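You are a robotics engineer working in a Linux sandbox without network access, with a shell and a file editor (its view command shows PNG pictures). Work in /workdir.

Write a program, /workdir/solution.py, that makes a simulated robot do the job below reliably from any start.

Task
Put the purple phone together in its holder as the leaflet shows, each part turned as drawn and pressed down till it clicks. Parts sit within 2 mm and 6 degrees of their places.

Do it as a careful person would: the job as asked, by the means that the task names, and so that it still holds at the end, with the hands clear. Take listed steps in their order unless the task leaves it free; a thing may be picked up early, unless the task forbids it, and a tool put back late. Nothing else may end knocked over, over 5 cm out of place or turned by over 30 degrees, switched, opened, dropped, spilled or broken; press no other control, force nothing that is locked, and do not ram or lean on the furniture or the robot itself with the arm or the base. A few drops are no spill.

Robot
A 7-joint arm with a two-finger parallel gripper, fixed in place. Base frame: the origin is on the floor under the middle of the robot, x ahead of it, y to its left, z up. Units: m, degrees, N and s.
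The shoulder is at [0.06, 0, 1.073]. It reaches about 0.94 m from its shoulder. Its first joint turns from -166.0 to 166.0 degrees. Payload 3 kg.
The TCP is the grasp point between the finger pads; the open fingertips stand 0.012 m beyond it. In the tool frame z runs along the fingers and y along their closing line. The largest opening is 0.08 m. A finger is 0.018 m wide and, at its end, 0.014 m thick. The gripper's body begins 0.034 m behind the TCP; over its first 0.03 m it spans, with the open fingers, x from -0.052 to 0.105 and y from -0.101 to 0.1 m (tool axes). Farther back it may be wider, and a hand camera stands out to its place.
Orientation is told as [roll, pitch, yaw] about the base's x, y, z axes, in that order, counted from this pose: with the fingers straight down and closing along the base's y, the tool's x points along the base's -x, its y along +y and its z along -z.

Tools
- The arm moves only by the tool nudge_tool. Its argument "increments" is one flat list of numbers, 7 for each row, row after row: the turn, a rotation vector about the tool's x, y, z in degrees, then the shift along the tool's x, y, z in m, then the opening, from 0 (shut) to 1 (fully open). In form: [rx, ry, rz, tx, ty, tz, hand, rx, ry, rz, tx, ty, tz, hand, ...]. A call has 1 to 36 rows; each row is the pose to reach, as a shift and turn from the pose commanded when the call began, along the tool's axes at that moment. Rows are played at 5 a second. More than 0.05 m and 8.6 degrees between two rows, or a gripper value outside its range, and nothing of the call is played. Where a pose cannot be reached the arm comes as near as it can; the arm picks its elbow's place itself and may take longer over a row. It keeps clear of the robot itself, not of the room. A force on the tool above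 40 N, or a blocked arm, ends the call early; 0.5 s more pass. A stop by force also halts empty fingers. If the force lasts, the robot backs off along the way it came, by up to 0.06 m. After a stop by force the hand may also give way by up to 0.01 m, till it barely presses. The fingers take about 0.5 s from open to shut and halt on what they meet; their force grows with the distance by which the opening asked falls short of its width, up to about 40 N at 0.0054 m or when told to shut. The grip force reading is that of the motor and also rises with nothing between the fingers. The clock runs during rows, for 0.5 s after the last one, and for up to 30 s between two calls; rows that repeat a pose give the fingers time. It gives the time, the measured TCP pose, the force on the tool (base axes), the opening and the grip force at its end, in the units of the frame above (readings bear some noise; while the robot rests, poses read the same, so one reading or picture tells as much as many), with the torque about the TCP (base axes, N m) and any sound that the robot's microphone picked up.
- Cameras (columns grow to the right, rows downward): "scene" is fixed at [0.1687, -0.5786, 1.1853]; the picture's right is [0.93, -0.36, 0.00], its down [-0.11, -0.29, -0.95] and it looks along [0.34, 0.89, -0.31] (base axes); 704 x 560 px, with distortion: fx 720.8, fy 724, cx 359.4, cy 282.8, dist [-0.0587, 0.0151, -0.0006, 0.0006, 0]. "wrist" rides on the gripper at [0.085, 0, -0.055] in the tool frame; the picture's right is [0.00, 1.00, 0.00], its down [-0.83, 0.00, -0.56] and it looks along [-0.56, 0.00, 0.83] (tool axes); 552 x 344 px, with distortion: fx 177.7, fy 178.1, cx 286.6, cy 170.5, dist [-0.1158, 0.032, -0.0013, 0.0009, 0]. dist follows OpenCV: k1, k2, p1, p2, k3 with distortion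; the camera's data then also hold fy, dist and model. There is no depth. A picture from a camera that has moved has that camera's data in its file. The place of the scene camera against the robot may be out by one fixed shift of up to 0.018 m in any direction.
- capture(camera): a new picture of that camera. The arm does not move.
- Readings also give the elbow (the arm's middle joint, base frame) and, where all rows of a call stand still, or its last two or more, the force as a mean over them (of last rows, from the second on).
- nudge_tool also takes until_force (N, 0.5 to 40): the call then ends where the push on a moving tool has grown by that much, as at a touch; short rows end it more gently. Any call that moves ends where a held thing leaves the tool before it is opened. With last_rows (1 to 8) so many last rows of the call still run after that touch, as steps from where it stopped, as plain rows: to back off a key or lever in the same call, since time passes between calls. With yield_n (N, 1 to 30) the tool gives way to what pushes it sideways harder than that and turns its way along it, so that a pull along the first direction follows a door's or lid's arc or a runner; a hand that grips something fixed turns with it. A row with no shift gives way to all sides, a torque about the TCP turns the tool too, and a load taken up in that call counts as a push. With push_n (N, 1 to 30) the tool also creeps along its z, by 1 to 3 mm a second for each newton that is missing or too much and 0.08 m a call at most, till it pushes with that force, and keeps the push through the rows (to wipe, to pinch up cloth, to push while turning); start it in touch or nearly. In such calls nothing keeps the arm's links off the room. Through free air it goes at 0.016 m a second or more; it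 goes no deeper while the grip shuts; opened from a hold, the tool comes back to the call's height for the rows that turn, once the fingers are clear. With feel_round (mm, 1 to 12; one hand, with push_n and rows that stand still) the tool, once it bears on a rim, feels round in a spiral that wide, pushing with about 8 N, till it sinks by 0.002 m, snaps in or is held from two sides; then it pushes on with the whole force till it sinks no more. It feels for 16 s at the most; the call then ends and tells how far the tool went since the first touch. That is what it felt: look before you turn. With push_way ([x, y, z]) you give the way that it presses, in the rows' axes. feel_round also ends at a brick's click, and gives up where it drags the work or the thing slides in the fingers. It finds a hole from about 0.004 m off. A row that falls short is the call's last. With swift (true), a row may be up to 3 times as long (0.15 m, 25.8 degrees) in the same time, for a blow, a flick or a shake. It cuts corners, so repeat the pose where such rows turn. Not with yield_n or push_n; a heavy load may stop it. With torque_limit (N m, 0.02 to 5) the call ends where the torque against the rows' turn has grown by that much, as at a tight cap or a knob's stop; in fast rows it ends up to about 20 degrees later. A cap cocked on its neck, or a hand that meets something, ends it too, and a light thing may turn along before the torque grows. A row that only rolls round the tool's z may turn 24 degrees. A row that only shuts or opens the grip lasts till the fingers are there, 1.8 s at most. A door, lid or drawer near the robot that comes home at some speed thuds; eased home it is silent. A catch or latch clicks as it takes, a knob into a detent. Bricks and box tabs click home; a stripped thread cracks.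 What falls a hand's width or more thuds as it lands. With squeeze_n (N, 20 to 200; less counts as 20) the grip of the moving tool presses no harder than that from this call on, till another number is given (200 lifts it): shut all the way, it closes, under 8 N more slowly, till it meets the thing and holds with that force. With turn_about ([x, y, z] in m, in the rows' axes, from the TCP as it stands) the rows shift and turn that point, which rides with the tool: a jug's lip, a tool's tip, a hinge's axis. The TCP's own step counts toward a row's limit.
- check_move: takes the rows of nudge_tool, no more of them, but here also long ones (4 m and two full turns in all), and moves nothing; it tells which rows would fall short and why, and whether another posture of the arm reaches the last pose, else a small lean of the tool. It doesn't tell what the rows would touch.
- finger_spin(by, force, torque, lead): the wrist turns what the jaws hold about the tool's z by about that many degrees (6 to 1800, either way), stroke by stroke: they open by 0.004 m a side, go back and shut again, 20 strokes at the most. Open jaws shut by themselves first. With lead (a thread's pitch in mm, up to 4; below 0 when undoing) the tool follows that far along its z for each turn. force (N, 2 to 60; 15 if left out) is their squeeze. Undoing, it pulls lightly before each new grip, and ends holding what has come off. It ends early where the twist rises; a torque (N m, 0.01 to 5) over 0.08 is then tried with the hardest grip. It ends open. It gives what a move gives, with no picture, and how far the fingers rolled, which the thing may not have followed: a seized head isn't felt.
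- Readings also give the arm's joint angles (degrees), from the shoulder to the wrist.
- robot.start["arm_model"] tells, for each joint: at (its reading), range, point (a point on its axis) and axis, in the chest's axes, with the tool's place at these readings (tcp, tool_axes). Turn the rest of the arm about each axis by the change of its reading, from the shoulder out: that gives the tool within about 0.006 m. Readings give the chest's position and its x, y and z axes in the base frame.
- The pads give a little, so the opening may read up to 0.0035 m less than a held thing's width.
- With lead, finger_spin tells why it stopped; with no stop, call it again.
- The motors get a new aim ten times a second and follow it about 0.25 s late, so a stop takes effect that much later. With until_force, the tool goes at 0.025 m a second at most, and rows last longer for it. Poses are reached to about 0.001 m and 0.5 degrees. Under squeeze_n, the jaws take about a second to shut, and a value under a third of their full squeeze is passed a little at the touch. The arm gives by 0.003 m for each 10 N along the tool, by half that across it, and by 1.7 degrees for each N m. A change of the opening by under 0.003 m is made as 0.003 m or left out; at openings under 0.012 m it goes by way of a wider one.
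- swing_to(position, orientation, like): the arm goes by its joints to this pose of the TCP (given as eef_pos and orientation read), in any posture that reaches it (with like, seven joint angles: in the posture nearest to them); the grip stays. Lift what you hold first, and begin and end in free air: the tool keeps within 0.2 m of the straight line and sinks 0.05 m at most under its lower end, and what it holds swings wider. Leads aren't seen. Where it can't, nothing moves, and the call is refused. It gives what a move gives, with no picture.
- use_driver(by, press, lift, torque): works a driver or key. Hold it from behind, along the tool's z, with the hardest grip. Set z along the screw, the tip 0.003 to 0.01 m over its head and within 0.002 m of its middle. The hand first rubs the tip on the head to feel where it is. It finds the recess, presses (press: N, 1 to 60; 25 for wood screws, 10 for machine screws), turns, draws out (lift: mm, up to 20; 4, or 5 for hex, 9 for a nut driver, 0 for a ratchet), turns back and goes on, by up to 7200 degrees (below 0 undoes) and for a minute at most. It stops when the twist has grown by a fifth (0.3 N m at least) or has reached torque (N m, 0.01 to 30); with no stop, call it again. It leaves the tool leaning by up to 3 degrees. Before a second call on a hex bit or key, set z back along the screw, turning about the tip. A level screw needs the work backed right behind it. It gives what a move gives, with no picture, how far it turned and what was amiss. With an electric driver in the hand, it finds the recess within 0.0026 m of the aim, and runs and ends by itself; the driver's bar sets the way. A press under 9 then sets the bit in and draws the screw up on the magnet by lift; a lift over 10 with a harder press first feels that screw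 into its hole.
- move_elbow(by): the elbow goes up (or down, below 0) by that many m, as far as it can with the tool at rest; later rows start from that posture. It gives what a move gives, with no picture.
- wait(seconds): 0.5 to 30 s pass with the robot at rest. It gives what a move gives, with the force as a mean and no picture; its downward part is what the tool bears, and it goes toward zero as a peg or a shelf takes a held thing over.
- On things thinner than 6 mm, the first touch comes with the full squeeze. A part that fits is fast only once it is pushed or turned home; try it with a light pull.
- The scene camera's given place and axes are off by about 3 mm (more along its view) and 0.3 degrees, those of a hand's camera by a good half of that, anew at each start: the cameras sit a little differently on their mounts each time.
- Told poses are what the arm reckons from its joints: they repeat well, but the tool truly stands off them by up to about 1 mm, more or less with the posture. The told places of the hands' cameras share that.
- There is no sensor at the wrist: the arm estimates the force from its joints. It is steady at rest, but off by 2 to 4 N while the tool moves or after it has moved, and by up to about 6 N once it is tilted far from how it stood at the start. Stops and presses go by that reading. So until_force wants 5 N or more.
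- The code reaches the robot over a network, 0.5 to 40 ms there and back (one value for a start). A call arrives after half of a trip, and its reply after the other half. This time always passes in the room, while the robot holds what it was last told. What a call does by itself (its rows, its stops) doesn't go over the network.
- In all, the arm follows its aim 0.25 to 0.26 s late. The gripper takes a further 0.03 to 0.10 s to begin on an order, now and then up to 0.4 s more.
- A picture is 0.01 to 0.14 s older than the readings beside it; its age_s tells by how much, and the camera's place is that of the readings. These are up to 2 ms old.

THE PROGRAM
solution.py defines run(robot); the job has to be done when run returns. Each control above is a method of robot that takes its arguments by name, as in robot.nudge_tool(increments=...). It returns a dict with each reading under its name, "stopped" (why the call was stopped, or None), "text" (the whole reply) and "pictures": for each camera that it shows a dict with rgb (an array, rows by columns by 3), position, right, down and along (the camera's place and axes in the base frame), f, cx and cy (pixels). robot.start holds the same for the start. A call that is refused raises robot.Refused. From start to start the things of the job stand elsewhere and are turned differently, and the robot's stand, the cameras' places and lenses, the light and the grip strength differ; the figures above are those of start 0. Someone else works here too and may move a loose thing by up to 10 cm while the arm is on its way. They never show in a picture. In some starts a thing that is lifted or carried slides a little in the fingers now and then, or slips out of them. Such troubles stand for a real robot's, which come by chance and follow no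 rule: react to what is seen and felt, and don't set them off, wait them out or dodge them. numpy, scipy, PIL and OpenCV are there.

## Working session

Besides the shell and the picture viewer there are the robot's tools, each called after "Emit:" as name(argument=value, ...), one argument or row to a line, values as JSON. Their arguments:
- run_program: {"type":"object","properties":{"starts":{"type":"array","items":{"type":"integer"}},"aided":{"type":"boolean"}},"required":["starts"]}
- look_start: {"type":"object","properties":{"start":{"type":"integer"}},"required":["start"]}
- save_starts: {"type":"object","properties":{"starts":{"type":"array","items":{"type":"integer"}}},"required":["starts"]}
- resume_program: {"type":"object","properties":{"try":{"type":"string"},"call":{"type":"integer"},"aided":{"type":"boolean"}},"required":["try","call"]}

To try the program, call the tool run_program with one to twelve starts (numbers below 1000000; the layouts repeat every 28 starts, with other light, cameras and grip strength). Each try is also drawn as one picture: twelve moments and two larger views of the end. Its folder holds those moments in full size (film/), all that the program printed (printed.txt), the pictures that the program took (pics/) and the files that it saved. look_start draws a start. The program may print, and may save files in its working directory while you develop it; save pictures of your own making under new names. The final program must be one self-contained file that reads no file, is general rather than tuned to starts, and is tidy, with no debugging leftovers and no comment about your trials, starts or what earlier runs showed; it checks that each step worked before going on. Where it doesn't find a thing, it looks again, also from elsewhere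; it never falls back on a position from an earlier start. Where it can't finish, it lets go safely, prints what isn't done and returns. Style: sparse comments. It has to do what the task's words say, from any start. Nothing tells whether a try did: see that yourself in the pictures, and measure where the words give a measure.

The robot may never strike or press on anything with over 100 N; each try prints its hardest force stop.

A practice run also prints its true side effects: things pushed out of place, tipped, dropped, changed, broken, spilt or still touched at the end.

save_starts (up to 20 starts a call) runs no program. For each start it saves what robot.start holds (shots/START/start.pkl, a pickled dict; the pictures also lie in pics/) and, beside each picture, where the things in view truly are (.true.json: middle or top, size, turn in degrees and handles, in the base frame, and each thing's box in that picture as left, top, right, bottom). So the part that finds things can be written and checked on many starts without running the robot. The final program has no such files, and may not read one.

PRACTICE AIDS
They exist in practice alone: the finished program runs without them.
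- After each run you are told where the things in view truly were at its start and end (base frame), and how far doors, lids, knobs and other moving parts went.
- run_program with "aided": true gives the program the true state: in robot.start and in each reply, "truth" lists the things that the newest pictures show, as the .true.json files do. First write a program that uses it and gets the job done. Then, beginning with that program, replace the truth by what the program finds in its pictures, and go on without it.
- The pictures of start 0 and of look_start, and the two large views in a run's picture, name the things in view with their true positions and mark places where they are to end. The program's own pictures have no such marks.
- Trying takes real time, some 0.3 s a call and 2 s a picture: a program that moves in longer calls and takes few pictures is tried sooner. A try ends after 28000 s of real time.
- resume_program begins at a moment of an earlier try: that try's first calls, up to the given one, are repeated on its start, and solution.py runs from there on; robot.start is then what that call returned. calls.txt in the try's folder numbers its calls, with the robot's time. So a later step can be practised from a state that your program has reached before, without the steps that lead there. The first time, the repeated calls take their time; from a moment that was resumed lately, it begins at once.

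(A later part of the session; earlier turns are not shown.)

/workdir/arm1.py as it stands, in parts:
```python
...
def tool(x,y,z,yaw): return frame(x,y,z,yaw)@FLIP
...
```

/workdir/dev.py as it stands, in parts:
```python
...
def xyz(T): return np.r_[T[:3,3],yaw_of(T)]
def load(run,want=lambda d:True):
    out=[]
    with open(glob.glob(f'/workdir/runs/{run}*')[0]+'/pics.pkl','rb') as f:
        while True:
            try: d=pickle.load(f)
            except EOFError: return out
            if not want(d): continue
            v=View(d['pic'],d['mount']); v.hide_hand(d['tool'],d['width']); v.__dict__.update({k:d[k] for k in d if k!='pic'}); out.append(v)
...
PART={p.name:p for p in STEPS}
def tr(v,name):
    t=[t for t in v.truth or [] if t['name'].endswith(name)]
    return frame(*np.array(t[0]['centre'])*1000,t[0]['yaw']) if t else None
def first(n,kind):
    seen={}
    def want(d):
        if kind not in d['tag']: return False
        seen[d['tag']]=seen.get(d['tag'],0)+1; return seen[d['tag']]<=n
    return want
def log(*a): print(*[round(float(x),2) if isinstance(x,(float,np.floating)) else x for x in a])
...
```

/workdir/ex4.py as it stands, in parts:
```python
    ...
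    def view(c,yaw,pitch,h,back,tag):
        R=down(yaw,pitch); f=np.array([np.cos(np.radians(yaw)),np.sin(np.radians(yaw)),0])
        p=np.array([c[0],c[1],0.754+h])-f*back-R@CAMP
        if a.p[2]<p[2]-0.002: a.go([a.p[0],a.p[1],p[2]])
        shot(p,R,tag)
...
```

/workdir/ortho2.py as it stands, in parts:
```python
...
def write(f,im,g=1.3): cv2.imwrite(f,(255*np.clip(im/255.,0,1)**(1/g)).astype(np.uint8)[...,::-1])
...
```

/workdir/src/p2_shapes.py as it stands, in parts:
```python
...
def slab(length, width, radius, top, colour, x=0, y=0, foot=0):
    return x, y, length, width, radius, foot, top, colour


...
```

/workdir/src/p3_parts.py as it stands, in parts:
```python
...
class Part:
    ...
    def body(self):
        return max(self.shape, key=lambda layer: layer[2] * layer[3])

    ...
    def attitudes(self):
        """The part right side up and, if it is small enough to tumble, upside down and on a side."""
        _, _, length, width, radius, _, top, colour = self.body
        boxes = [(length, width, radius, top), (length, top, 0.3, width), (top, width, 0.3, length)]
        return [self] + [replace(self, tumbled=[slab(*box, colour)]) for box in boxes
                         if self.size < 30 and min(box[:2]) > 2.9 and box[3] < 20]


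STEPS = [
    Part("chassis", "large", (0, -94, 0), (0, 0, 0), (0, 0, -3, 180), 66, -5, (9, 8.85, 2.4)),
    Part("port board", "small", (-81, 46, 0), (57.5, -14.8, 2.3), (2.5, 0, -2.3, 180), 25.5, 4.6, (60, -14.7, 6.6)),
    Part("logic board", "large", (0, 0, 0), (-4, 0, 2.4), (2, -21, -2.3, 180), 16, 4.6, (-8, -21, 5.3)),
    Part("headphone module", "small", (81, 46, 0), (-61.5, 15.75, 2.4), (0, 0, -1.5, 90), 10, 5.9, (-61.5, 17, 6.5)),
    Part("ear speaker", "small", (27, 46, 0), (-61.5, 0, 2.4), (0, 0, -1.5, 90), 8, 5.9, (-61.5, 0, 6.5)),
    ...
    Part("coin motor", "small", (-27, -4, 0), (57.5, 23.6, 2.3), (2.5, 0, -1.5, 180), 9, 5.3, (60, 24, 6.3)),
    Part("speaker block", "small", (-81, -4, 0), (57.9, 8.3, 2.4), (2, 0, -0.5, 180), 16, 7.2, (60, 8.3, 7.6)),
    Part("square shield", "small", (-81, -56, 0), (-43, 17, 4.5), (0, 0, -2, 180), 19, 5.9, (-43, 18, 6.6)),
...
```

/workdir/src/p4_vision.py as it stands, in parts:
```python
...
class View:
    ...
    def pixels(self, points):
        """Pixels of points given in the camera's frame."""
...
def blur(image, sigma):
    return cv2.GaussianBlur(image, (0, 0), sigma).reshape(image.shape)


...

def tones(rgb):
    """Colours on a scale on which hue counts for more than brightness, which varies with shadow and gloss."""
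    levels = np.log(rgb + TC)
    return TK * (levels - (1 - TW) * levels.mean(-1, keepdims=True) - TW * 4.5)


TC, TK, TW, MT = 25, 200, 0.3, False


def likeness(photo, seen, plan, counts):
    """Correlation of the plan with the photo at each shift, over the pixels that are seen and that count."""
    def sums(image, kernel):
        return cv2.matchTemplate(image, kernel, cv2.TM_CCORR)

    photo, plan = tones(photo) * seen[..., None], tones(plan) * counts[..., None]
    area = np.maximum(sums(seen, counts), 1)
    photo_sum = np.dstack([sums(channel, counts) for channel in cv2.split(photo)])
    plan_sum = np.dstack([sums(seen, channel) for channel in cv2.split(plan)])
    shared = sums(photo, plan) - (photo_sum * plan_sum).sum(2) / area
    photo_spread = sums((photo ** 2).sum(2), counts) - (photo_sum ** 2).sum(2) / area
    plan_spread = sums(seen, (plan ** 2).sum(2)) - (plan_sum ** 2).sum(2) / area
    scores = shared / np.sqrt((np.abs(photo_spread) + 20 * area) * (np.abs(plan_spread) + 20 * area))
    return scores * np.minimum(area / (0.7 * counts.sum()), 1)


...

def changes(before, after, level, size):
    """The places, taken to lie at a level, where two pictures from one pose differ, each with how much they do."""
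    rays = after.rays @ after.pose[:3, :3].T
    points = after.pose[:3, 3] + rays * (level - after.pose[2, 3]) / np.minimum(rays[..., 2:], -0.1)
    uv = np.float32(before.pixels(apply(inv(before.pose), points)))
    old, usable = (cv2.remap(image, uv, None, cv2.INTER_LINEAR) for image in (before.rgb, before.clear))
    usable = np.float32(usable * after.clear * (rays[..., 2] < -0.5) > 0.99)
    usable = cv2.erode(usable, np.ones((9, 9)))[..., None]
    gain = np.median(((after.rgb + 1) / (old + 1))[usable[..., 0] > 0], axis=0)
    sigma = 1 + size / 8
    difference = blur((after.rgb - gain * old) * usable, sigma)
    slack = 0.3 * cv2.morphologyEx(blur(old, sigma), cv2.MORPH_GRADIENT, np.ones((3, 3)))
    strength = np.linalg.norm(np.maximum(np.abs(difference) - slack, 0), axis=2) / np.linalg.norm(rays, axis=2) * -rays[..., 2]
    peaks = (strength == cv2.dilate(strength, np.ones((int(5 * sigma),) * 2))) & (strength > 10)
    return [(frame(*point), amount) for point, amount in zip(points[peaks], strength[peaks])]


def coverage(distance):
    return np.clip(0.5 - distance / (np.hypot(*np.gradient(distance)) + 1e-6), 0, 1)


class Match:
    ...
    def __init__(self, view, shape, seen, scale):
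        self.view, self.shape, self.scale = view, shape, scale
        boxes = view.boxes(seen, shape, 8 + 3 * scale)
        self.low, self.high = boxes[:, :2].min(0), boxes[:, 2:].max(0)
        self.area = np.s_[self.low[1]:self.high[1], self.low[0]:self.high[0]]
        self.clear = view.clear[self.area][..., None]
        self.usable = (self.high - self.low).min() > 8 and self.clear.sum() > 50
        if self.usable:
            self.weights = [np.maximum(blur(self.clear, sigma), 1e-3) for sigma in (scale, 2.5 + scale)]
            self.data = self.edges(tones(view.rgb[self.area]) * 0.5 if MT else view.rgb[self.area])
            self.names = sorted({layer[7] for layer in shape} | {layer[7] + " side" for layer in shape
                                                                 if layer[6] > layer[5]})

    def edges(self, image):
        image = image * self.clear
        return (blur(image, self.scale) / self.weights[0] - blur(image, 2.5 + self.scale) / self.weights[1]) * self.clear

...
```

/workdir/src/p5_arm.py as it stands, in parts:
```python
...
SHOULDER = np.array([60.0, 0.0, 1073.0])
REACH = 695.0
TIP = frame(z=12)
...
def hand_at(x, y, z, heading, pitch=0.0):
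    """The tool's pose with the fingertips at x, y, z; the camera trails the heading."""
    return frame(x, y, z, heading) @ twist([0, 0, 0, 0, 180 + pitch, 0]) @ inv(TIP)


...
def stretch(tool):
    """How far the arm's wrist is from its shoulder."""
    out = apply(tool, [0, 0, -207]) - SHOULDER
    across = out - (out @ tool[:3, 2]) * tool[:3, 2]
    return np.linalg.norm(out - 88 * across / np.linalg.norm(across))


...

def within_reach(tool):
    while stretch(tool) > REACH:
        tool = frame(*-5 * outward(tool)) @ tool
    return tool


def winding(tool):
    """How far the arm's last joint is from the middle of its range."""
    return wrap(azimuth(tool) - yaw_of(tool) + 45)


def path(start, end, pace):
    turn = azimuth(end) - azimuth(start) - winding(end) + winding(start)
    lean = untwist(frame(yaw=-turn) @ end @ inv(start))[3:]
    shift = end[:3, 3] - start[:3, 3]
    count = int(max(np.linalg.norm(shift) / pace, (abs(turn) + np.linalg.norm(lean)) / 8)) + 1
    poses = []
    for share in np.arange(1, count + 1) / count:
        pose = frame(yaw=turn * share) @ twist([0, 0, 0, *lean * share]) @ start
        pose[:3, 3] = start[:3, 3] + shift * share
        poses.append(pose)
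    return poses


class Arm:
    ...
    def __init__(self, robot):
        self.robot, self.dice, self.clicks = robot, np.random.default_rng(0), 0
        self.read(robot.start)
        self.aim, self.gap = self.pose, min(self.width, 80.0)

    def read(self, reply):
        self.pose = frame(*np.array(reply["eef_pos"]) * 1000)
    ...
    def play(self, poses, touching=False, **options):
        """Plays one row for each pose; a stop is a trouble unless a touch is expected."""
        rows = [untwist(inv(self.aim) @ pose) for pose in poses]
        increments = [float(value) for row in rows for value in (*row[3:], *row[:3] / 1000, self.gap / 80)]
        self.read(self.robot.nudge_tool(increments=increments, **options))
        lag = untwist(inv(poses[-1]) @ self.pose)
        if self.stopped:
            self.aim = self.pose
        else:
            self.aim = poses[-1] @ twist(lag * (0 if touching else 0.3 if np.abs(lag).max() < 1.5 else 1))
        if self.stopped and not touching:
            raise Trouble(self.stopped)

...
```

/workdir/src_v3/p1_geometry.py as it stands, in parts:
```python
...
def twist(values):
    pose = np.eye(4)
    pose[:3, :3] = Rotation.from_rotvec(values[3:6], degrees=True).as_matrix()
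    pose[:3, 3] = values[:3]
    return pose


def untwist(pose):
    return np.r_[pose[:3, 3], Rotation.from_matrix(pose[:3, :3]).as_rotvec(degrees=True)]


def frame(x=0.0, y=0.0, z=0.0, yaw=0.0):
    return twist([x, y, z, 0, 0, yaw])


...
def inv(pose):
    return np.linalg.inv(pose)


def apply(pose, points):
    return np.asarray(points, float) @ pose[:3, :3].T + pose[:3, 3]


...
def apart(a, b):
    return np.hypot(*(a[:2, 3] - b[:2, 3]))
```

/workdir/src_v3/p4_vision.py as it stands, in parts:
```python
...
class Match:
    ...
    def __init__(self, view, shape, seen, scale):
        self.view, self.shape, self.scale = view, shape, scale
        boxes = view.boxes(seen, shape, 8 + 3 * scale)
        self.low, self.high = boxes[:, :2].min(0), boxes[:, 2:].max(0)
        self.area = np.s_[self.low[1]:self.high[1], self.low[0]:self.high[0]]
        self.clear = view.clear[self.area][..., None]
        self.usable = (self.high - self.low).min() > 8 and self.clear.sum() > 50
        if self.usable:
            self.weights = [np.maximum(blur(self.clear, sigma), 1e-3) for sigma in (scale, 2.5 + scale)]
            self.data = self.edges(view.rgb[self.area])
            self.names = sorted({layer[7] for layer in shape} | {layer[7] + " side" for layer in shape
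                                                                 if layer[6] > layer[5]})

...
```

Emit:
run_program(
  starts=[39,36],
)

```text
start 39: the program ran to its end; ended at 731 s after 589 calls; force stops 3, the hardest at 40 N; side effects: none; picture: runs/043_start39/film.png
truly, at the start (base frame, m): phone chassis middle [0.468, 0.56, 0.755], turned -89.0 degrees; logic board middle [0.562, 0.562, 0.753], turned -89.0 degrees; port board middle [0.605, 0.217, 0.753], turned -89.0 degrees; selfie camera middle [0.606, 0.163, 0.753], turned -89.0 degrees; ear speaker middle [0.607, 0.109, 0.753], turned -89.0 degrees; headphone module middle [0.609, 0.055, 0.753], turned -89.0 degrees; speaker block middle [0.555, 0.216, 0.754], turned -89.0 degrees; coin motor middle [0.556, 0.162, 0.753], turned -89.0 degrees; wide camera middle [0.557, 0.108, 0.753], turned -89.0 degrees; zoom camera middle [0.559, 0.054, 0.753], turned -89.0 degrees; square shield middle [0.503, 0.215, 0.752], turned -89.0 degrees; long shield middle [0.504, 0.161, 0.752], turned -89.0 degrees; micro sim middle [0.506, 0.107, 0.751], turned -89.0 degrees; memory card middle [0.507, 0.053, 0.751], turned -89.0 degrees; link board middle [0.451, 0.213, 0.752], turned -89.0 degrees; pouch battery middle [0.667, 0.192, 0.753], turned -89.0 degrees
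truly, at the end (base frame, m): phone chassis middle [0.625, 0.36, 0.758], turned -90.0 degrees; logic board middle [0.625, 0.364, 0.758], turned -90.0 degrees; port board middle [0.611, 0.302, 0.758], turned -90.0 degrees; selfie camera middle [0.606, 0.163, 0.753], turned -88.0 degrees; ear speaker middle [0.607, 0.109, 0.753], turned -89.0 degrees; headphone module middle [0.609, 0.055, 0.753], turned -89.0 degrees; speaker block middle [0.634, 0.302, 0.759], turned -89.0 degrees; coin motor middle [0.649, 0.302, 0.758], turned -95.0 degrees; wide camera middle [0.557, 0.108, 0.753], turned -89.0 degrees; zoom camera middle [0.559, 0.054, 0.753], turned -89.0 degrees; square shield middle [0.503, 0.215, 0.752], turned -89.0 degrees; long shield middle [0.504, 0.161, 0.752], turned -88.0 degrees; micro sim middle [0.505, 0.107, 0.751], turned -88.0 degrees; memory card middle [0.507, 0.053, 0.751], turned -88.0 degrees; link board middle [0.451, 0.213, 0.752], turned -88.0 degrees; pouch battery middle [0.667, 0.192, 0.753], turned -88.0 degrees

start 36: the program ran to its end; ended at 772 s after 622 calls; force stops 4, the hardest at 40 N; side effects: none; picture: runs/043_start36/film.png
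truly, at the start (base frame, m): phone chassis middle [0.004, 0.651, 0.755], turned -36.0 degrees; logic board middle [0.058, 0.728, 0.753], turned -36.0 degrees; port board middle [0.352, 0.505, 0.753], turned -54.0 degrees; selfie camera middle [0.384, 0.461, 0.753], turned -54.0 degrees; ear speaker middle [0.416, 0.418, 0.753], turned -54.0 degrees; headphone module middle [0.448, 0.374, 0.753], turned -54.0 degrees; speaker block middle [0.312, 0.475, 0.754], turned -54.0 degrees; coin motor middle [0.344, 0.431, 0.753], turned -54.0 degrees; wide camera middle [0.376, 0.388, 0.753], turned -54.0 degrees; zoom camera middle [0.408, 0.345, 0.753], turned -54.0 degrees; square shield middle [0.27, 0.444, 0.752], turned -54.0 degrees; long shield middle [0.302, 0.4, 0.752], turned -54.0 degrees; micro sim middle [0.334, 0.357, 0.751], turned -54.0 degrees; memory card middle [0.366, 0.314, 0.751], turned -54.0 degrees; link board middle [0.228, 0.413, 0.752], turned -54.0 degrees; pouch battery middle [0.418, 0.52, 0.753], turned -54.0 degrees
truly, at the end (base frame, m): phone chassis middle [0.223, 0.591, 0.758], turned -45.0 degrees; logic board middle [0.22, 0.594, 0.758], turned -45.0 degrees; port board middle [0.253, 0.54, 0.758], turned -45.0 degrees; selfie camera middle [0.384, 0.461, 0.753], turned -54.0 degrees; ear speaker middle [0.416, 0.418, 0.753], turned -54.0 degrees; headphone module middle [0.448, 0.374, 0.753], turned -54.0 degrees; speaker block middle [0.27, 0.556, 0.759], turned -45.0 degrees; wide camera middle [0.376, 0.388, 0.753], turned -54.0 degrees; zoom camera middle [0.408, 0.345, 0.753], turned -54.0 degrees; square shield middle [0.27, 0.444, 0.752], turned -54.0 degrees; long shield middle [0.302, 0.4, 0.752], turned -54.0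 degrees; micro sim middle [0.334, 0.357, 0.751], turned -54.0 degrees; memory card middle [0.366, 0.314, 0.751], turned -54.0 degrees; link board middle [0.228, 0.413, 0.752], turned -54.0 degrees; pouch battery middle [0.418, 0.52, 0.753], turned -54.0 degrees; charging coil middle [0.482, 0.433, 0.752], turned -54.0 degrees
```

```bash
cd /workdir && grep -h "calibrated" runs/043*/log.txt | cut -c1-50; grep -h -A12 "^ *[0-9]* speaker block" runs/043*/log.txt | grep press; grep -h TRIAL runs/043*/log.txt | cut -c12- | sed -E 's/-?[0-9]+\.[0-9]\///g' | sort -s -k1,1 | awk '{k=$1; $1=""; a[k]=a[k]" |"$0} END{for(k in a) print k,a[k]}'
```

```text
  31 calibrated [224.42 590.29 754.5  -45.15] [-0.
  43 calibrated [624.88 360.   754.7  -89.84] [-1.
 128   press True 0.8/-1 0.4/1 0.3/3 -0.6/5 -0.9/6 -1.2/9
 129   press True 1.0/0 0.6/1 0.6/3 -0.6/3 -0.7/14
h90  | -1 1 2 4 7 9 12 14 15 | -1 2 5 8 10 13 15 18 19 | -1 2 6 6 9 10 12 14 17 | 1 4 9 12 13 15 17 18 20 | 0 2 5 6 8 10 13 15 16 | -0 2 5 8 11 13 14 15 17 | -1 1 5 6 8 9 12 14 16 | -1 2 5 5 7 8 11 12 14
pitch  | 1 2 4 7 10 11 12 11 14 | 2 3 5 10 12 14 14 17 18 | 0 3 7 8 10 13 15 16 STOP | 1 3 6 9 12 14 14 17 20 | 0 3 5 10 11 12 15 19 19 STOP | -1 1 2 5 8 11 14 13 16 | 0 2 2 5 8 12 12 15 18 | 0 2 3 6 7 12 13 15 17
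base  | 1 2 5 9 12 14 16 18 24 STOP | -2 -2 0 4 7 10 12 13 15 | -0 1 2 5 8 9 14 STOP | 1 2 3 7 9 11 13 16 17 | -0 2 4 7 11 14 16 14 17 | 0 2 5 6 9 11 13 14 16 | 1 2 5 6 9 10 13 14 16 | 1 3 6 7 10 13 15 16 STOP
half  | 0 1 2 4 7 9 10 12 13 | 0 2 3 7 9 12 13 15 18 | 1 1 4 8 9 11 13 15 15 | 0 2 3 6 8 10 12 14 16 | 1 3 6 8 9 11 13 14 16 | 1 3 6 6 10 11 13 14 16 | -1 0 2 4 7 9 11 13 15 | 0 0 4 5 7 9 12 13 14
h135  | 1 3 4 7 9 11 13 14 17 | 0 2 5 5 8 11 13 15 16 | 1 3 6 7 9 10 13 14 16 | 0 3 5 6 8 9 12 14 16 | 0 3 7 8 8 10 13 15 15 | 0 2 6 7 8 10 12 14 15 | 1 2 3 6 8 10 13 15 16 | 0 3 5 6 9 11 13 15 17
open  | 0 2 3 5 8 12 14 17 16 | 2 3 5 8 11 13 17 19 19 | -0 2 5 8 13 15 17 19 22 STOP | 0 2 2 4 7 10 13 15 16 | 1 1 2 5 8 10 14 15 15 | -0 1 2 5 8 10 13 15 17 | 1 3 7 8 8 12 13 17 18 | 1 2 4 6 9 10 13 15 15
one  | 1 3 4 5 8 10 14 16 19 | -1 1 1 5 8 10 13 15 15 | 3 5 7 9 10 12 15 18 20 | 0 2 4 10 12 14 14 16 19 | 0 2 3 5 8 9 12 15 16 | -0 0 2 5 8 10 12 13 15 | 2 2 5 5 8 10 13 14 16 | -0 2 4 7 10 9 11 15 16
```

```bash
cd /workdir && sed -i 's/16, 7.2, (60, 8.3, 7.6))/16, 7.2, (66.5, 8.3, 7.3))/' src/p3_parts.py; sleep 500; cat tmp/b1 tmp/b2
```

```text
(no output)
```

```bash
cd /workdir && cat > a.py <<'E'
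from dev import *
for nm,pose in (('41',frame(708,565,751,-96)),('far',frame(720,600,751,-102)),('far2',frame(715,600,751,-78)),('35',frame(206,826,751,-50)),('28',frame(673,596,751,-93))):
    print(nm,'dist',np.hypot(pose[0,3]-60,pose[1,3]).round(),[ (sh,p,int(stretch(pose@hand_at(sh,0,-1,180,p)))) for sh,p in ((0,0),(33,-24),(55,-24),(55,-12),(62,-24),(55,0))])
    t=pose@hand_at(55,0,-1,180,-24); print('    roll',[ (r,int(stretch(pose@twist([0,0,0,r,0,0])@hand_at(55,0,-1,180,-24)))) for r in (5,10,15)], [(h,p,int(stretch(pose@hand_at(55,0,-1,h,p)))) for h,p in ((0,24),(0,36))], winding(t).round())
for nm,pose in (('41',frame(612,574,751,-96)),('far',frame(625,610,751,-102))):
    print('board',nm,[ (p,int(stretch(pose@hand_at(2,-21,-2,180,p)))) for p in (0,-12,-24)])
t=hand_at(0,0,0,180,-24); print(apply(t,[(105,0,-34),(85,0,-55),(-52,0,-34),(0,0,-207)]))
E
python3 a.py; python3 - <<'E'
import re,glob,json
import numpy as np
for d in sorted(glob.glob('/workdir/shots/*/pics/*scene*.true.json'),key=lambda s:int(s.split('/')[3])):
    t=json.load(open(d)); t=t['things'] if isinstance(t,dict) and 'things' in t else t
    b=[x for x in t if x['name']=='logic board']
    if b:
        c=np.array(b[0]['centre'])*1000; y=np.radians(b[0]['yaw']); s=c[:2]+96*np.array([-np.sin(y),np.cos(y)])
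        print(d.split('/')[3],s.round(),round(b[0]['yaw']),round(np.hypot(s[0]-60,s[1])),end=' | ')
E
```

```text
41 dist 860.0 [(0, 0, 778), (33, -24, 704), (55, -24, 690), (55, -12, 712), (62, -24, 686), (55, 0, 739)]
    roll [(5, 680), (10, 672), (15, 664)] [(0, 24, 690), (0, 36, 675)] -1.0
far dist 892.0 [(0, 0, 810), (33, -24, 727), (55, -24, 711), (55, -12, 735), (62, -24, 706), (55, 0, 767)]
    roll [(5, 703), (10, 695), (15, 689)] [(0, 24, 711), (0, 36, 694)] 7.0
far2 dist 888.0 [(0, 0, 807), (33, -24, 758), (55, -24, 749), (55, -12, 762), (62, -24, 747), (55, 0, 780)]
    roll [(5, 736), (10, 724), (15, 713)] [(0, 24, 749), (0, 36, 741)] -18.0
35 dist 839.0 [(0, 0, 757), (33, -24, 694), (55, -24, 682), (55, -12, 700), (62, -24, 679), (55, 0, 724)]
    roll [(5, 671), (10, 661), (15, 652)] [(0, 24, 682), (0, 36, 670)] -8.0
28 dist 855.0 [(0, 0, 773), (33, -24, 700), (55, -24, 685), (55, -12, 707), (62, -24, 681), (55, 0, 734)]
    roll [(5, 676), (10, 667), (15, 660)] [(0, 24, 685), (0, 36, 671)] -1.0
board 41 [(0, 701), (-12, 670), (-24, 646)]
board far [(0, 738), (-12, 704), (-24, 677)]
[[114.63  -0.    -0.68]
 [104.9   -0.    26.63]
 [-28.79   0.    63.17]
 [ 89.08  -0.   200.07]]
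0 [673. 596.] -93 855 | 1 [663. 508.] -95 788 | 2 [176. 811.] -36 819 | 3 [689. 544.] -88 832 | 4 [112. 817.] -37 818 | 5 [150. 835.] -32 840 | 6 [155. 810.] -45 815 | 7 [208. 828.] -50 841 | 8 [114. 806.] -36 808 | 9 [146. 806.] -46 810 | 10 [667. 502.] -93 788 | 11 [658. 564.] -89 822 | 12 [638. 567.] -84 810 | 13 [707. 564.] -96 859 | 
```

```bash
cd /workdir && cat > a.py <<'E'
import pickle,glob,numpy as np
np.set_printoptions(precision=4,suppress=True,linewidth=170)
for k in range(14):
    s=pickle.load(open(f'shots/{k}/start.pkl','rb'))
    print(k,s['chest position'],end=' ')
print(); print(s['arm_model']); print(list(s))
E
python3 a.py; grep -h "chest" runs/042_start41/calls.txt | head -2; tail -3 runs/042_start41/calls.txt | cut -c1-300; cat tmp/b1 tmp/b2
```

```text
0 [-0.0, -0.0002, 1.0729] 1 [-0.0, -0.0, 1.0732] 2 [-0.0, -0.0002, 1.073] 3 [-0.0001, -0.0001, 1.0731] 4 [0.0001, -0.0, 1.0731] 5 [0.0001, 0.0, 1.0731] 6 [-0.0, -0.0001, 1.0729] 7 [0.0, -0.0002, 1.0731] 8 [0.0001, -0.0001, 1.073] 9 [0.0, -0.0, 1.0732] 10 [-0.0, -0.0, 1.073] 11 [0.0001, -0.0001, 1.0731] 12 [0.0001, 0.0, 1.0729] 13 [0.0001, 0.0, 1.073] 
{'at': [-9.29, -24.29, -1.05, 151.88, -0.53, 52.41, -9.9], 'range': [[-164.0, 164.0], [-99.0, 99.0], [-164.0, 164.0], [6.0, 174.0], [-164.0, 164.0], [-33.0, 179.0], [-209.0, 119.0]], 'point': [[0.06, 0.0, 0.0], [0.06, 0.0, 0.0], [-0.0683, 0.021, 0.288], [0.0056, 0.0074, 0.322], [0.3548, -0.0545, 0.1531], [0.3548, -0.0545, 0.1531], [0.4415, -0.0696, 0.0461]], 'axis': [[0.0, 0.0, 1.0], [0.1615, 0.9869, 0.0], [-0.406, 0.0664, 0.9114], [0.178, 0.984, 0.0076], [0.7806, -0.1365, -0.6099], [0.1725, 0.985, 0.0003], [0.0001, 0.0003, -1.0]], 'slides': [False, False, False, False, False, False, False], 'tcp': [0.4415, -0.0696, -0.0539], 'tool_axes': [[-1.0, 0.0006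, -0.0001], [0.0006, 1.0, 0.0003], [0.0001, 0.0003, -1.0]]}
['stopped', 'text', 'clock', 'eef_pos', 'orientation', 'force', 'ft_torque', 'gripper_width', 'grip_force', 'joint angles', 'elbow', 'chest position', 'chest axes', 'pictures', 'arm_model']
1031 1553.4 s nudge_tool
1032 1554.1 s nudge_tool
1033 1555.8 s nudge_tool
```

```bash
cd /workdir && cat > a.py <<'E'
from dev import *
m=pickle.load(open('shots/13/start.pkl','rb'))['arm_model']
def fk(q):
    T=np.eye(4); pts=[]
    for a,a0,p,ax in zip(q,m['at'],m['point'],m['axis']):
        p=np.array(p)*1000+[0,0,1073]; pts.append(apply(T,p)); R=twist([0,0,0,*np.array(ax)/np.linalg.norm(ax)*(a-a0)]); T=T@frame(*p)@R@frame(*-p)
    E=frame(*(np.array(m['tcp'])*1000+[0,0,1073])); E[:3,:3]=np.array(m['tool_axes']).T
    return T@E,pts
for q in ([39.4, 79.2, 6.8, 28.9, -8.2, 71.7, -108.2],[38.9, 81.1, 7.2, 25.6, -6.6, 73.5, -103.9]):
    T,pts=fk(q); print(xyz(T@TIP),T[:3,2],stretch(T),np.linalg.norm(pts[4]-SHOULDER),winding(T))
t=frame(708,565,751,-96)@hand_at(33,0,-1,180,-24); print(xyz(t@TIP),t[:3,2],stretch(t))
vs=load('042_start41',first(2,'back shell find_on_post'))
for v in vs: print(xyz(v.tool@TIP),v.tool[:3,2],stretch(v.tool))
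E
python3 a.py; cat tmp/b1 tmp/b2
```

```text
[667.06 530.78 793.37 151.4 ] [ 0.02 -0.01 -1.  ] 719.320684850084 719.3311429397658 -65.22275874207438
[667.36 527.84 791.5  145.79] [-0.01  0.01 -1.  ] 719.4313292616783 719.4213674804071 -59.812507292920714
[704.55 532.18 750.    84.  ] [ 0.04  0.4  -0.91] 704.9842335174686
[ 650.83  542.48  805.62 -158.63] [ 0.32  0.12 -0.94] 655.3877223511121
[666.81 530.66 793.1  151.5 ] [ 0.02 -0.01 -1.  ] 719.5206324289434
```

```bash
cd /workdir && for i in $(seq 56); do pgrep -f bench.py >/dev/null || break; sleep 10; done; cat tmp/b1; echo; cat tmp/b2
```

```text
chassis 95 96 96 99 99 100 96 94 | neg 
port boa 99 94 82 101 81 39 100 86 65(164ut) | neg 
logic bo 85 34(7ut) 80 41(13ut) 75 75 81 81 83 | neg 22 22 22
headphon 91 89 91 105(27ut) 111 106 106 | neg 
ear spea 80 63 91 100 99 69 101 107 | neg 
selfie c 85 76 104 99 71 98 | neg 
coin mot 107 95 89 44 52 48 44 | neg 43 0 0
speaker  99 98 71 65 89 90 95 79(176uyt) 77 80 | neg 
square s 66 65 64(85ut) 70 64 65 81 37 35(229se5) 80 | neg 64 62 40 30 27
zoom cam 91 104 109 95 99 | neg 
wide cam 73 92 93 75 99 94 92 49 92 69 68 92 94 103 75 | neg 
memory c 115 | neg 
micro si 91 | neg 
long shi 52(52se4) 67(53ut) 69 60 64(143ut) 55 95 | neg 34 32 26 0
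link boa 100 111 111 98 38(194s!) 93 100 | neg 64 61
pouch ba 113 104 114 99 112 | neg 27
antenna  36 33 76 73 43 | neg 52 49
charging 104 108 98 104 113 | neg 
back she 53 66 55 76 88 0 80 87 86 65 76 | neg 
camera b 111 73 102 32(155u!) 39(159u!) 106 108 32(209u!) 21 | neg 41 40 36 31 21

chassis 93 93 99 96 98 102 95 90 | neg 
port boa 99 94 80 101 86 33(76d!e23) 100 93 87 | neg 
logic bo 83 73 81 40 75 77 84 82 85 | neg 23 23 0
headphon 89 86 89 107 100(79ut) 100(105ut) 99 | neg 
ear spea 80 56 92 100 99 70 101 106 | neg 
selfie c 87 74 107 103 72 105 | neg 
coin mot 111 103 91 47 58 49 43 | neg 52 48 0
speaker  99 89 70 66 91 92 93 80(176uyt) 79 82 | neg 
square s 69 68 70 72 67 69 85(224u!) 41(226s!e3) 38(229se5) 83 | neg 68 67 40 32 29
zoom cam 93 108 109 102 106(185ut) | neg 
wide cam 74 94 95 74 99 98(87ut) 94 42 95 66 62 94 95 103 63(189uyt) | neg 
memory c 112 | neg 
micro si 90 | neg 
long shi 47(52se5) 68 70 59 65 54 95 | neg 35 31 0 0
link boa 105 113 113 99 40(194s!) 93 100 | neg 68 66
pouch ba 108 100 107 93 108 | neg 29
antenna  37 34(92u!) 86 86 44(204u!) | neg 54 51
charging 99 105 103 105 112 | neg 
back she 59 68 61 79 89 0 81 89 90 67 80 | neg 
camera b 110 64 97 31(155u!) 42(159u!) 102 109 31(209u!) 19 | neg 43 42 31 21 21
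```

```bash
cd /workdir && python3 - <<'E'
def sub(p,old,new,n=1):
    s=open(p).read(); assert s.count(old)>=1,(p,old); open(p,'w').write(s.replace(old,new))
def between(p,a,b,new):
    s=open(p).read(); i=s.index(a); j=s.index(b,i); open(p,'w').write(s[:i]+new+s[j:])
P3,P4,P5,P6='src/p3_parts.py','src/p4_vision.py','src/p5_arm.py','src/p6_job.py'
between(P3,'        _, _, length, width, radius, _, top, colour = self.body\n','\n\nSTEPS','''        solids = [layer for layer in self.shape if layer[6] > layer[5]]
        length, width, height = *self.body[2:4], max(layer[6] for layer in solids)
        shapes = zip(*[(slab(a, b, radius, height - foot, colour, -x, y, height - top),
                        slab(top - foot, b, 0.3, x + (length + a) / 2, colour, (top + foot - height) / 2, y,
                             x + (length - a) / 2),
                        slab(a, top - foot, 0.3, y + (width + b) / 2, colour, x, (top + foot - height) / 2,
                             y + (width - b) / 2)) for x, y, a, b, radius, foot, top, colour in solids])
        steady = (self.size < 30, height > 2 and length < 20, height > 2 and width < 20 and length != width)
        return [self] + [replace(self, tumbled=sorted(shape, key=lambda layer: layer[6]))
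                         for shape, possible in zip(shapes, steady) if possible]

    @property
    def footprint(self):
        """Points that cover the part's underside."""
        return np.array([(x + i * (a / 2 + 0.5), y + j * (b / 2 + 0.5), 0) for x, y, a, b, *_ in self.shape
                         for i in np.linspace(-1, 1, 2 + int(a / 5)) for j in np.linspace(-1, 1, 2 + int(b / 5))])
''')
between(P4,'def tones','def likeness','''def tones(rgb):
    """Colours on a scale on which hue counts for more than brightness, which varies with shadow and gloss."""
    levels = 200 * np.log((rgb + 25) / 90)
    return levels - 0.7 * levels.mean(-1, keepdims=True)


''')
sub(P4,"self.edges(tones(view.rgb[self.area]) * 0.5 if MT else view.rgb[self.area])","self.edges(view.rgb[self.area])")
between(P4,'def changes','def coverage','''def changes(before, after, level, size):
    """The places, taken to lie at a level, where two pictures from one pose differ, each with how much they do."""
    rays = after.rays @ after.pose[:3, :3].T
    points = after.pose[:3, 3] + rays * (level - after.pose[2, 3]) / np.minimum(rays[..., 2:], -0.1)
    uv = np.float32(before.pixels(apply(inv(before.pose), points)))
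    old, usable = (cv2.remap(image, uv, None, cv2.INTER_LINEAR) for image in (before.rgb, before.clear))
    usable = cv2.erode(np.float32(usable * after.clear * (rays[..., 2] < -0.5) > 0.99), np.ones((9, 9)))
    sigma = 1 + size / 8
    old, new = (tones(blur(image, sigma)) for image in (old, after.rgb))
    difference = new - old - np.median((new - old)[usable > 0], axis=0)
    slack = 0.3 * cv2.morphologyEx(old, cv2.MORPH_GRADIENT, np.ones((3, 3)))
    strength = np.linalg.norm(np.maximum(np.abs(difference) - slack, 0), axis=2) * usable
    strength *= -rays[..., 2] / np.linalg.norm(rays, axis=2)
    peaks = (strength == cv2.dilate(strength, np.ones((int(5 * sigma),) * 2))) & (strength > 6)
    return [(frame(*point), amount) for point, amount in zip(points[peaks], strength[peaks])]


''')
sub(P5,'''def within_reach(tool):
    while stretch(tool) > REACH:''','''def within_reach(tool, reach=REACH):
    while stretch(tool) > reach:''')
sub(P5,"        poses.append(pose)\n","        poses.append(within_reach(pose, max(REACH, stretch(start), stretch(end)) + 1))\n")
sub(P5,'''        self.aim, self.gap = self.pose, min(self.width, 80.0)
''','''        self.aim, self.gap = self.pose, min(self.width, 80.0)
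        self.last_shut = self.pose  # where the fingers last held or pressed something
''')
sub(P5,'''        lag = untwist(inv(poses[-1]) @ self.pose)
''','''        if self.gap == 0:
            self.last_shut = self.pose
        lag = untwist(inv(poses[-1]) @ self.pose)
''')
E
cat > a.py <<'E'
from dev import *
for p in STEPS: print(p.name[:8],[tuple(np.round(a.body[2:7],1).tolist()) for a in p.attitudes[1:]],len(p.footprint))
old={}; exec(open('src_v3/p1_geometry.py').read()+open('src_v3/p4_vision.py').read(),old)
for run in ('040_start1','040_start6','040_start9'):
    vs=load(run,first(4,'overviews')); out=[]
    for name in PART:
        w=[v for v in vs if v.tag.startswith(name)]
        if len(w)<4 or tr(w[2],name) is None: continue
        p=PART[name]; T=tr(w[2],name); home=tr(w[0],name); s=name[:6]
        for f in (old['changes'],changes):
            c=[x for a,b in zip(w[:2],w[2:]) for x in f(a,b,w[0].phone[2,3]-4,p.size)]
            s+=' %d/%d'%(max([a for q,a in c if apart(q,T)<p.size+8],default=0),max([a for q,a in c if apart(q,T)>p.size+15 and (home is None or apart(q,home)>p.size+15)],default=0))
        out.append(s)
    print(' | '.join(out))
E
python3 a.py
```

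```text
chassis [] 711
port boa [(15.0, 25.5, 0.5, 3.0, 4.3), (1.3, 25.5, 0.3, 0.0, 15.0)] 50
logic bo [(100.0, 1.3, 0.3, -21.0, -5.0)] 487
headphon [(10, 9, 1, 0, 4), (4.0, 9.0, 0.3, 0.0, 10.0), (10.0, 4.0, 0.3, 0.0, 9.0)] 18
ear spea [(7.9, 13.9, 1.5, 0.0, 3.9), (3.9, 13.9, 0.3, 0.0, 7.9), (7.9, 3.9, 0.3, 0.0, 13.9)] 20
selfie c [(8.9, 8.9, 0.6, 0.6, 3.6), (3.0, 8.9, 0.3, 0.0, 8.9)] 31
coin mot [(9.0, 9.0, 4.5, 0.0, 4.0), (4.0, 9.0, 0.3, 0.0, 9.0)] 18
speaker  [(14.9, 15.9, 2.0, 0.0, 4.9), (4.9, 15.9, 0.3, 0.0, 14.9), (14.9, 4.9, 0.3, 0.0, 15.9)] 45
square s [(17.0, 19.0, 0.6, 0.0, 2.2), (2.2, 19.0, 0.3, 0.0, 17.0), (17.0, 2.2, 0.3, 0.0, 19.0)] 49
zoom cam [(9.9, 9.9, 0.6, 0.6, 3.6), (3.0, 9.9, 0.3, 0.0, 9.9)] 36
wide cam [(12.0, 12.0, 0.6, 0.6, 3.6), (3.0, 12.0, 0.3, 0.0, 12.0)] 50
memory c [(15.0, 11.0, 0.8, 0.0, 0.7)] 26
micro si [(15.0, 12.0, 0.8, 0.0, 0.7)] 28
long shi [(30.0, 12.0, 0.6, 0.0, 2.2), (30.0, 2.2, 0.3, 0.0, 12.0)] 80
link boa [(15.0, 11.0, 0.5, 0.0, 2.3), (2.3, 11.0, 0.3, 0.0, 15.0), (15.0, 2.3, 0.3, 0.0, 11.0)] 48
pouch ba [] 289
antenna  [(7.6, 50.0, 0.6, 0.0, 1.2), (1.2, 50.0, 0.3, 0.0, 7.6)] 96
charging [] 274
back she [] 482
camera b [(17.0, 33.0, 3.5, 0.0, 2.1), (2.1, 33.0, 0.3, 0.0, 17.0)] 138
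chassi 106/0 224/24 | port b 113/18 90/14 | logic  64/0 58/16 | headph 93/62 35/45 | ear sp 132/32 85/23 | selfie 111/29 245/38 | coin m 91/30 229/68 | speake 102/36 72/21 | square 33/17 19/24 | zoom c 144/32 93/20 | wide c 130/22 80/16 | long s 110/23 61/19 | link b 20/41 10/70 | pouch  21/11 51/13
chassi 31/11 47/17 | port b 87/15 65/17 | logic  87/0 129/26 | headph 214/59 305/25 | ear sp 164/37 77/38 | selfie 160/54 77/26 | coin m 100/43 40/37 | speake 185/28 98/36 | square 37/25 17/31 | zoom c 157/30 83/26 | wide c 176/40 93/29 | long s 43/22 17/26 | link b 119/35 159/23 | pouch  163/22 205/24
chassi 67/0 64/0 | port b 53/16 58/14 | logic  44/0 118/11 | headph 119/35 220/20 | ear sp 77/23 228/20 | selfie 132/36 83/29 | coin m 81/35 45/50 | speake 84/21 233/13 | square 34/19 22/19 | zoom c 84/49 209/38 | wide c 116/19 80/19 | memory 0/18 17/21 | long s 76/30 183/20 | link b 124/19 85/14 | pouch  140/12 81/34
```

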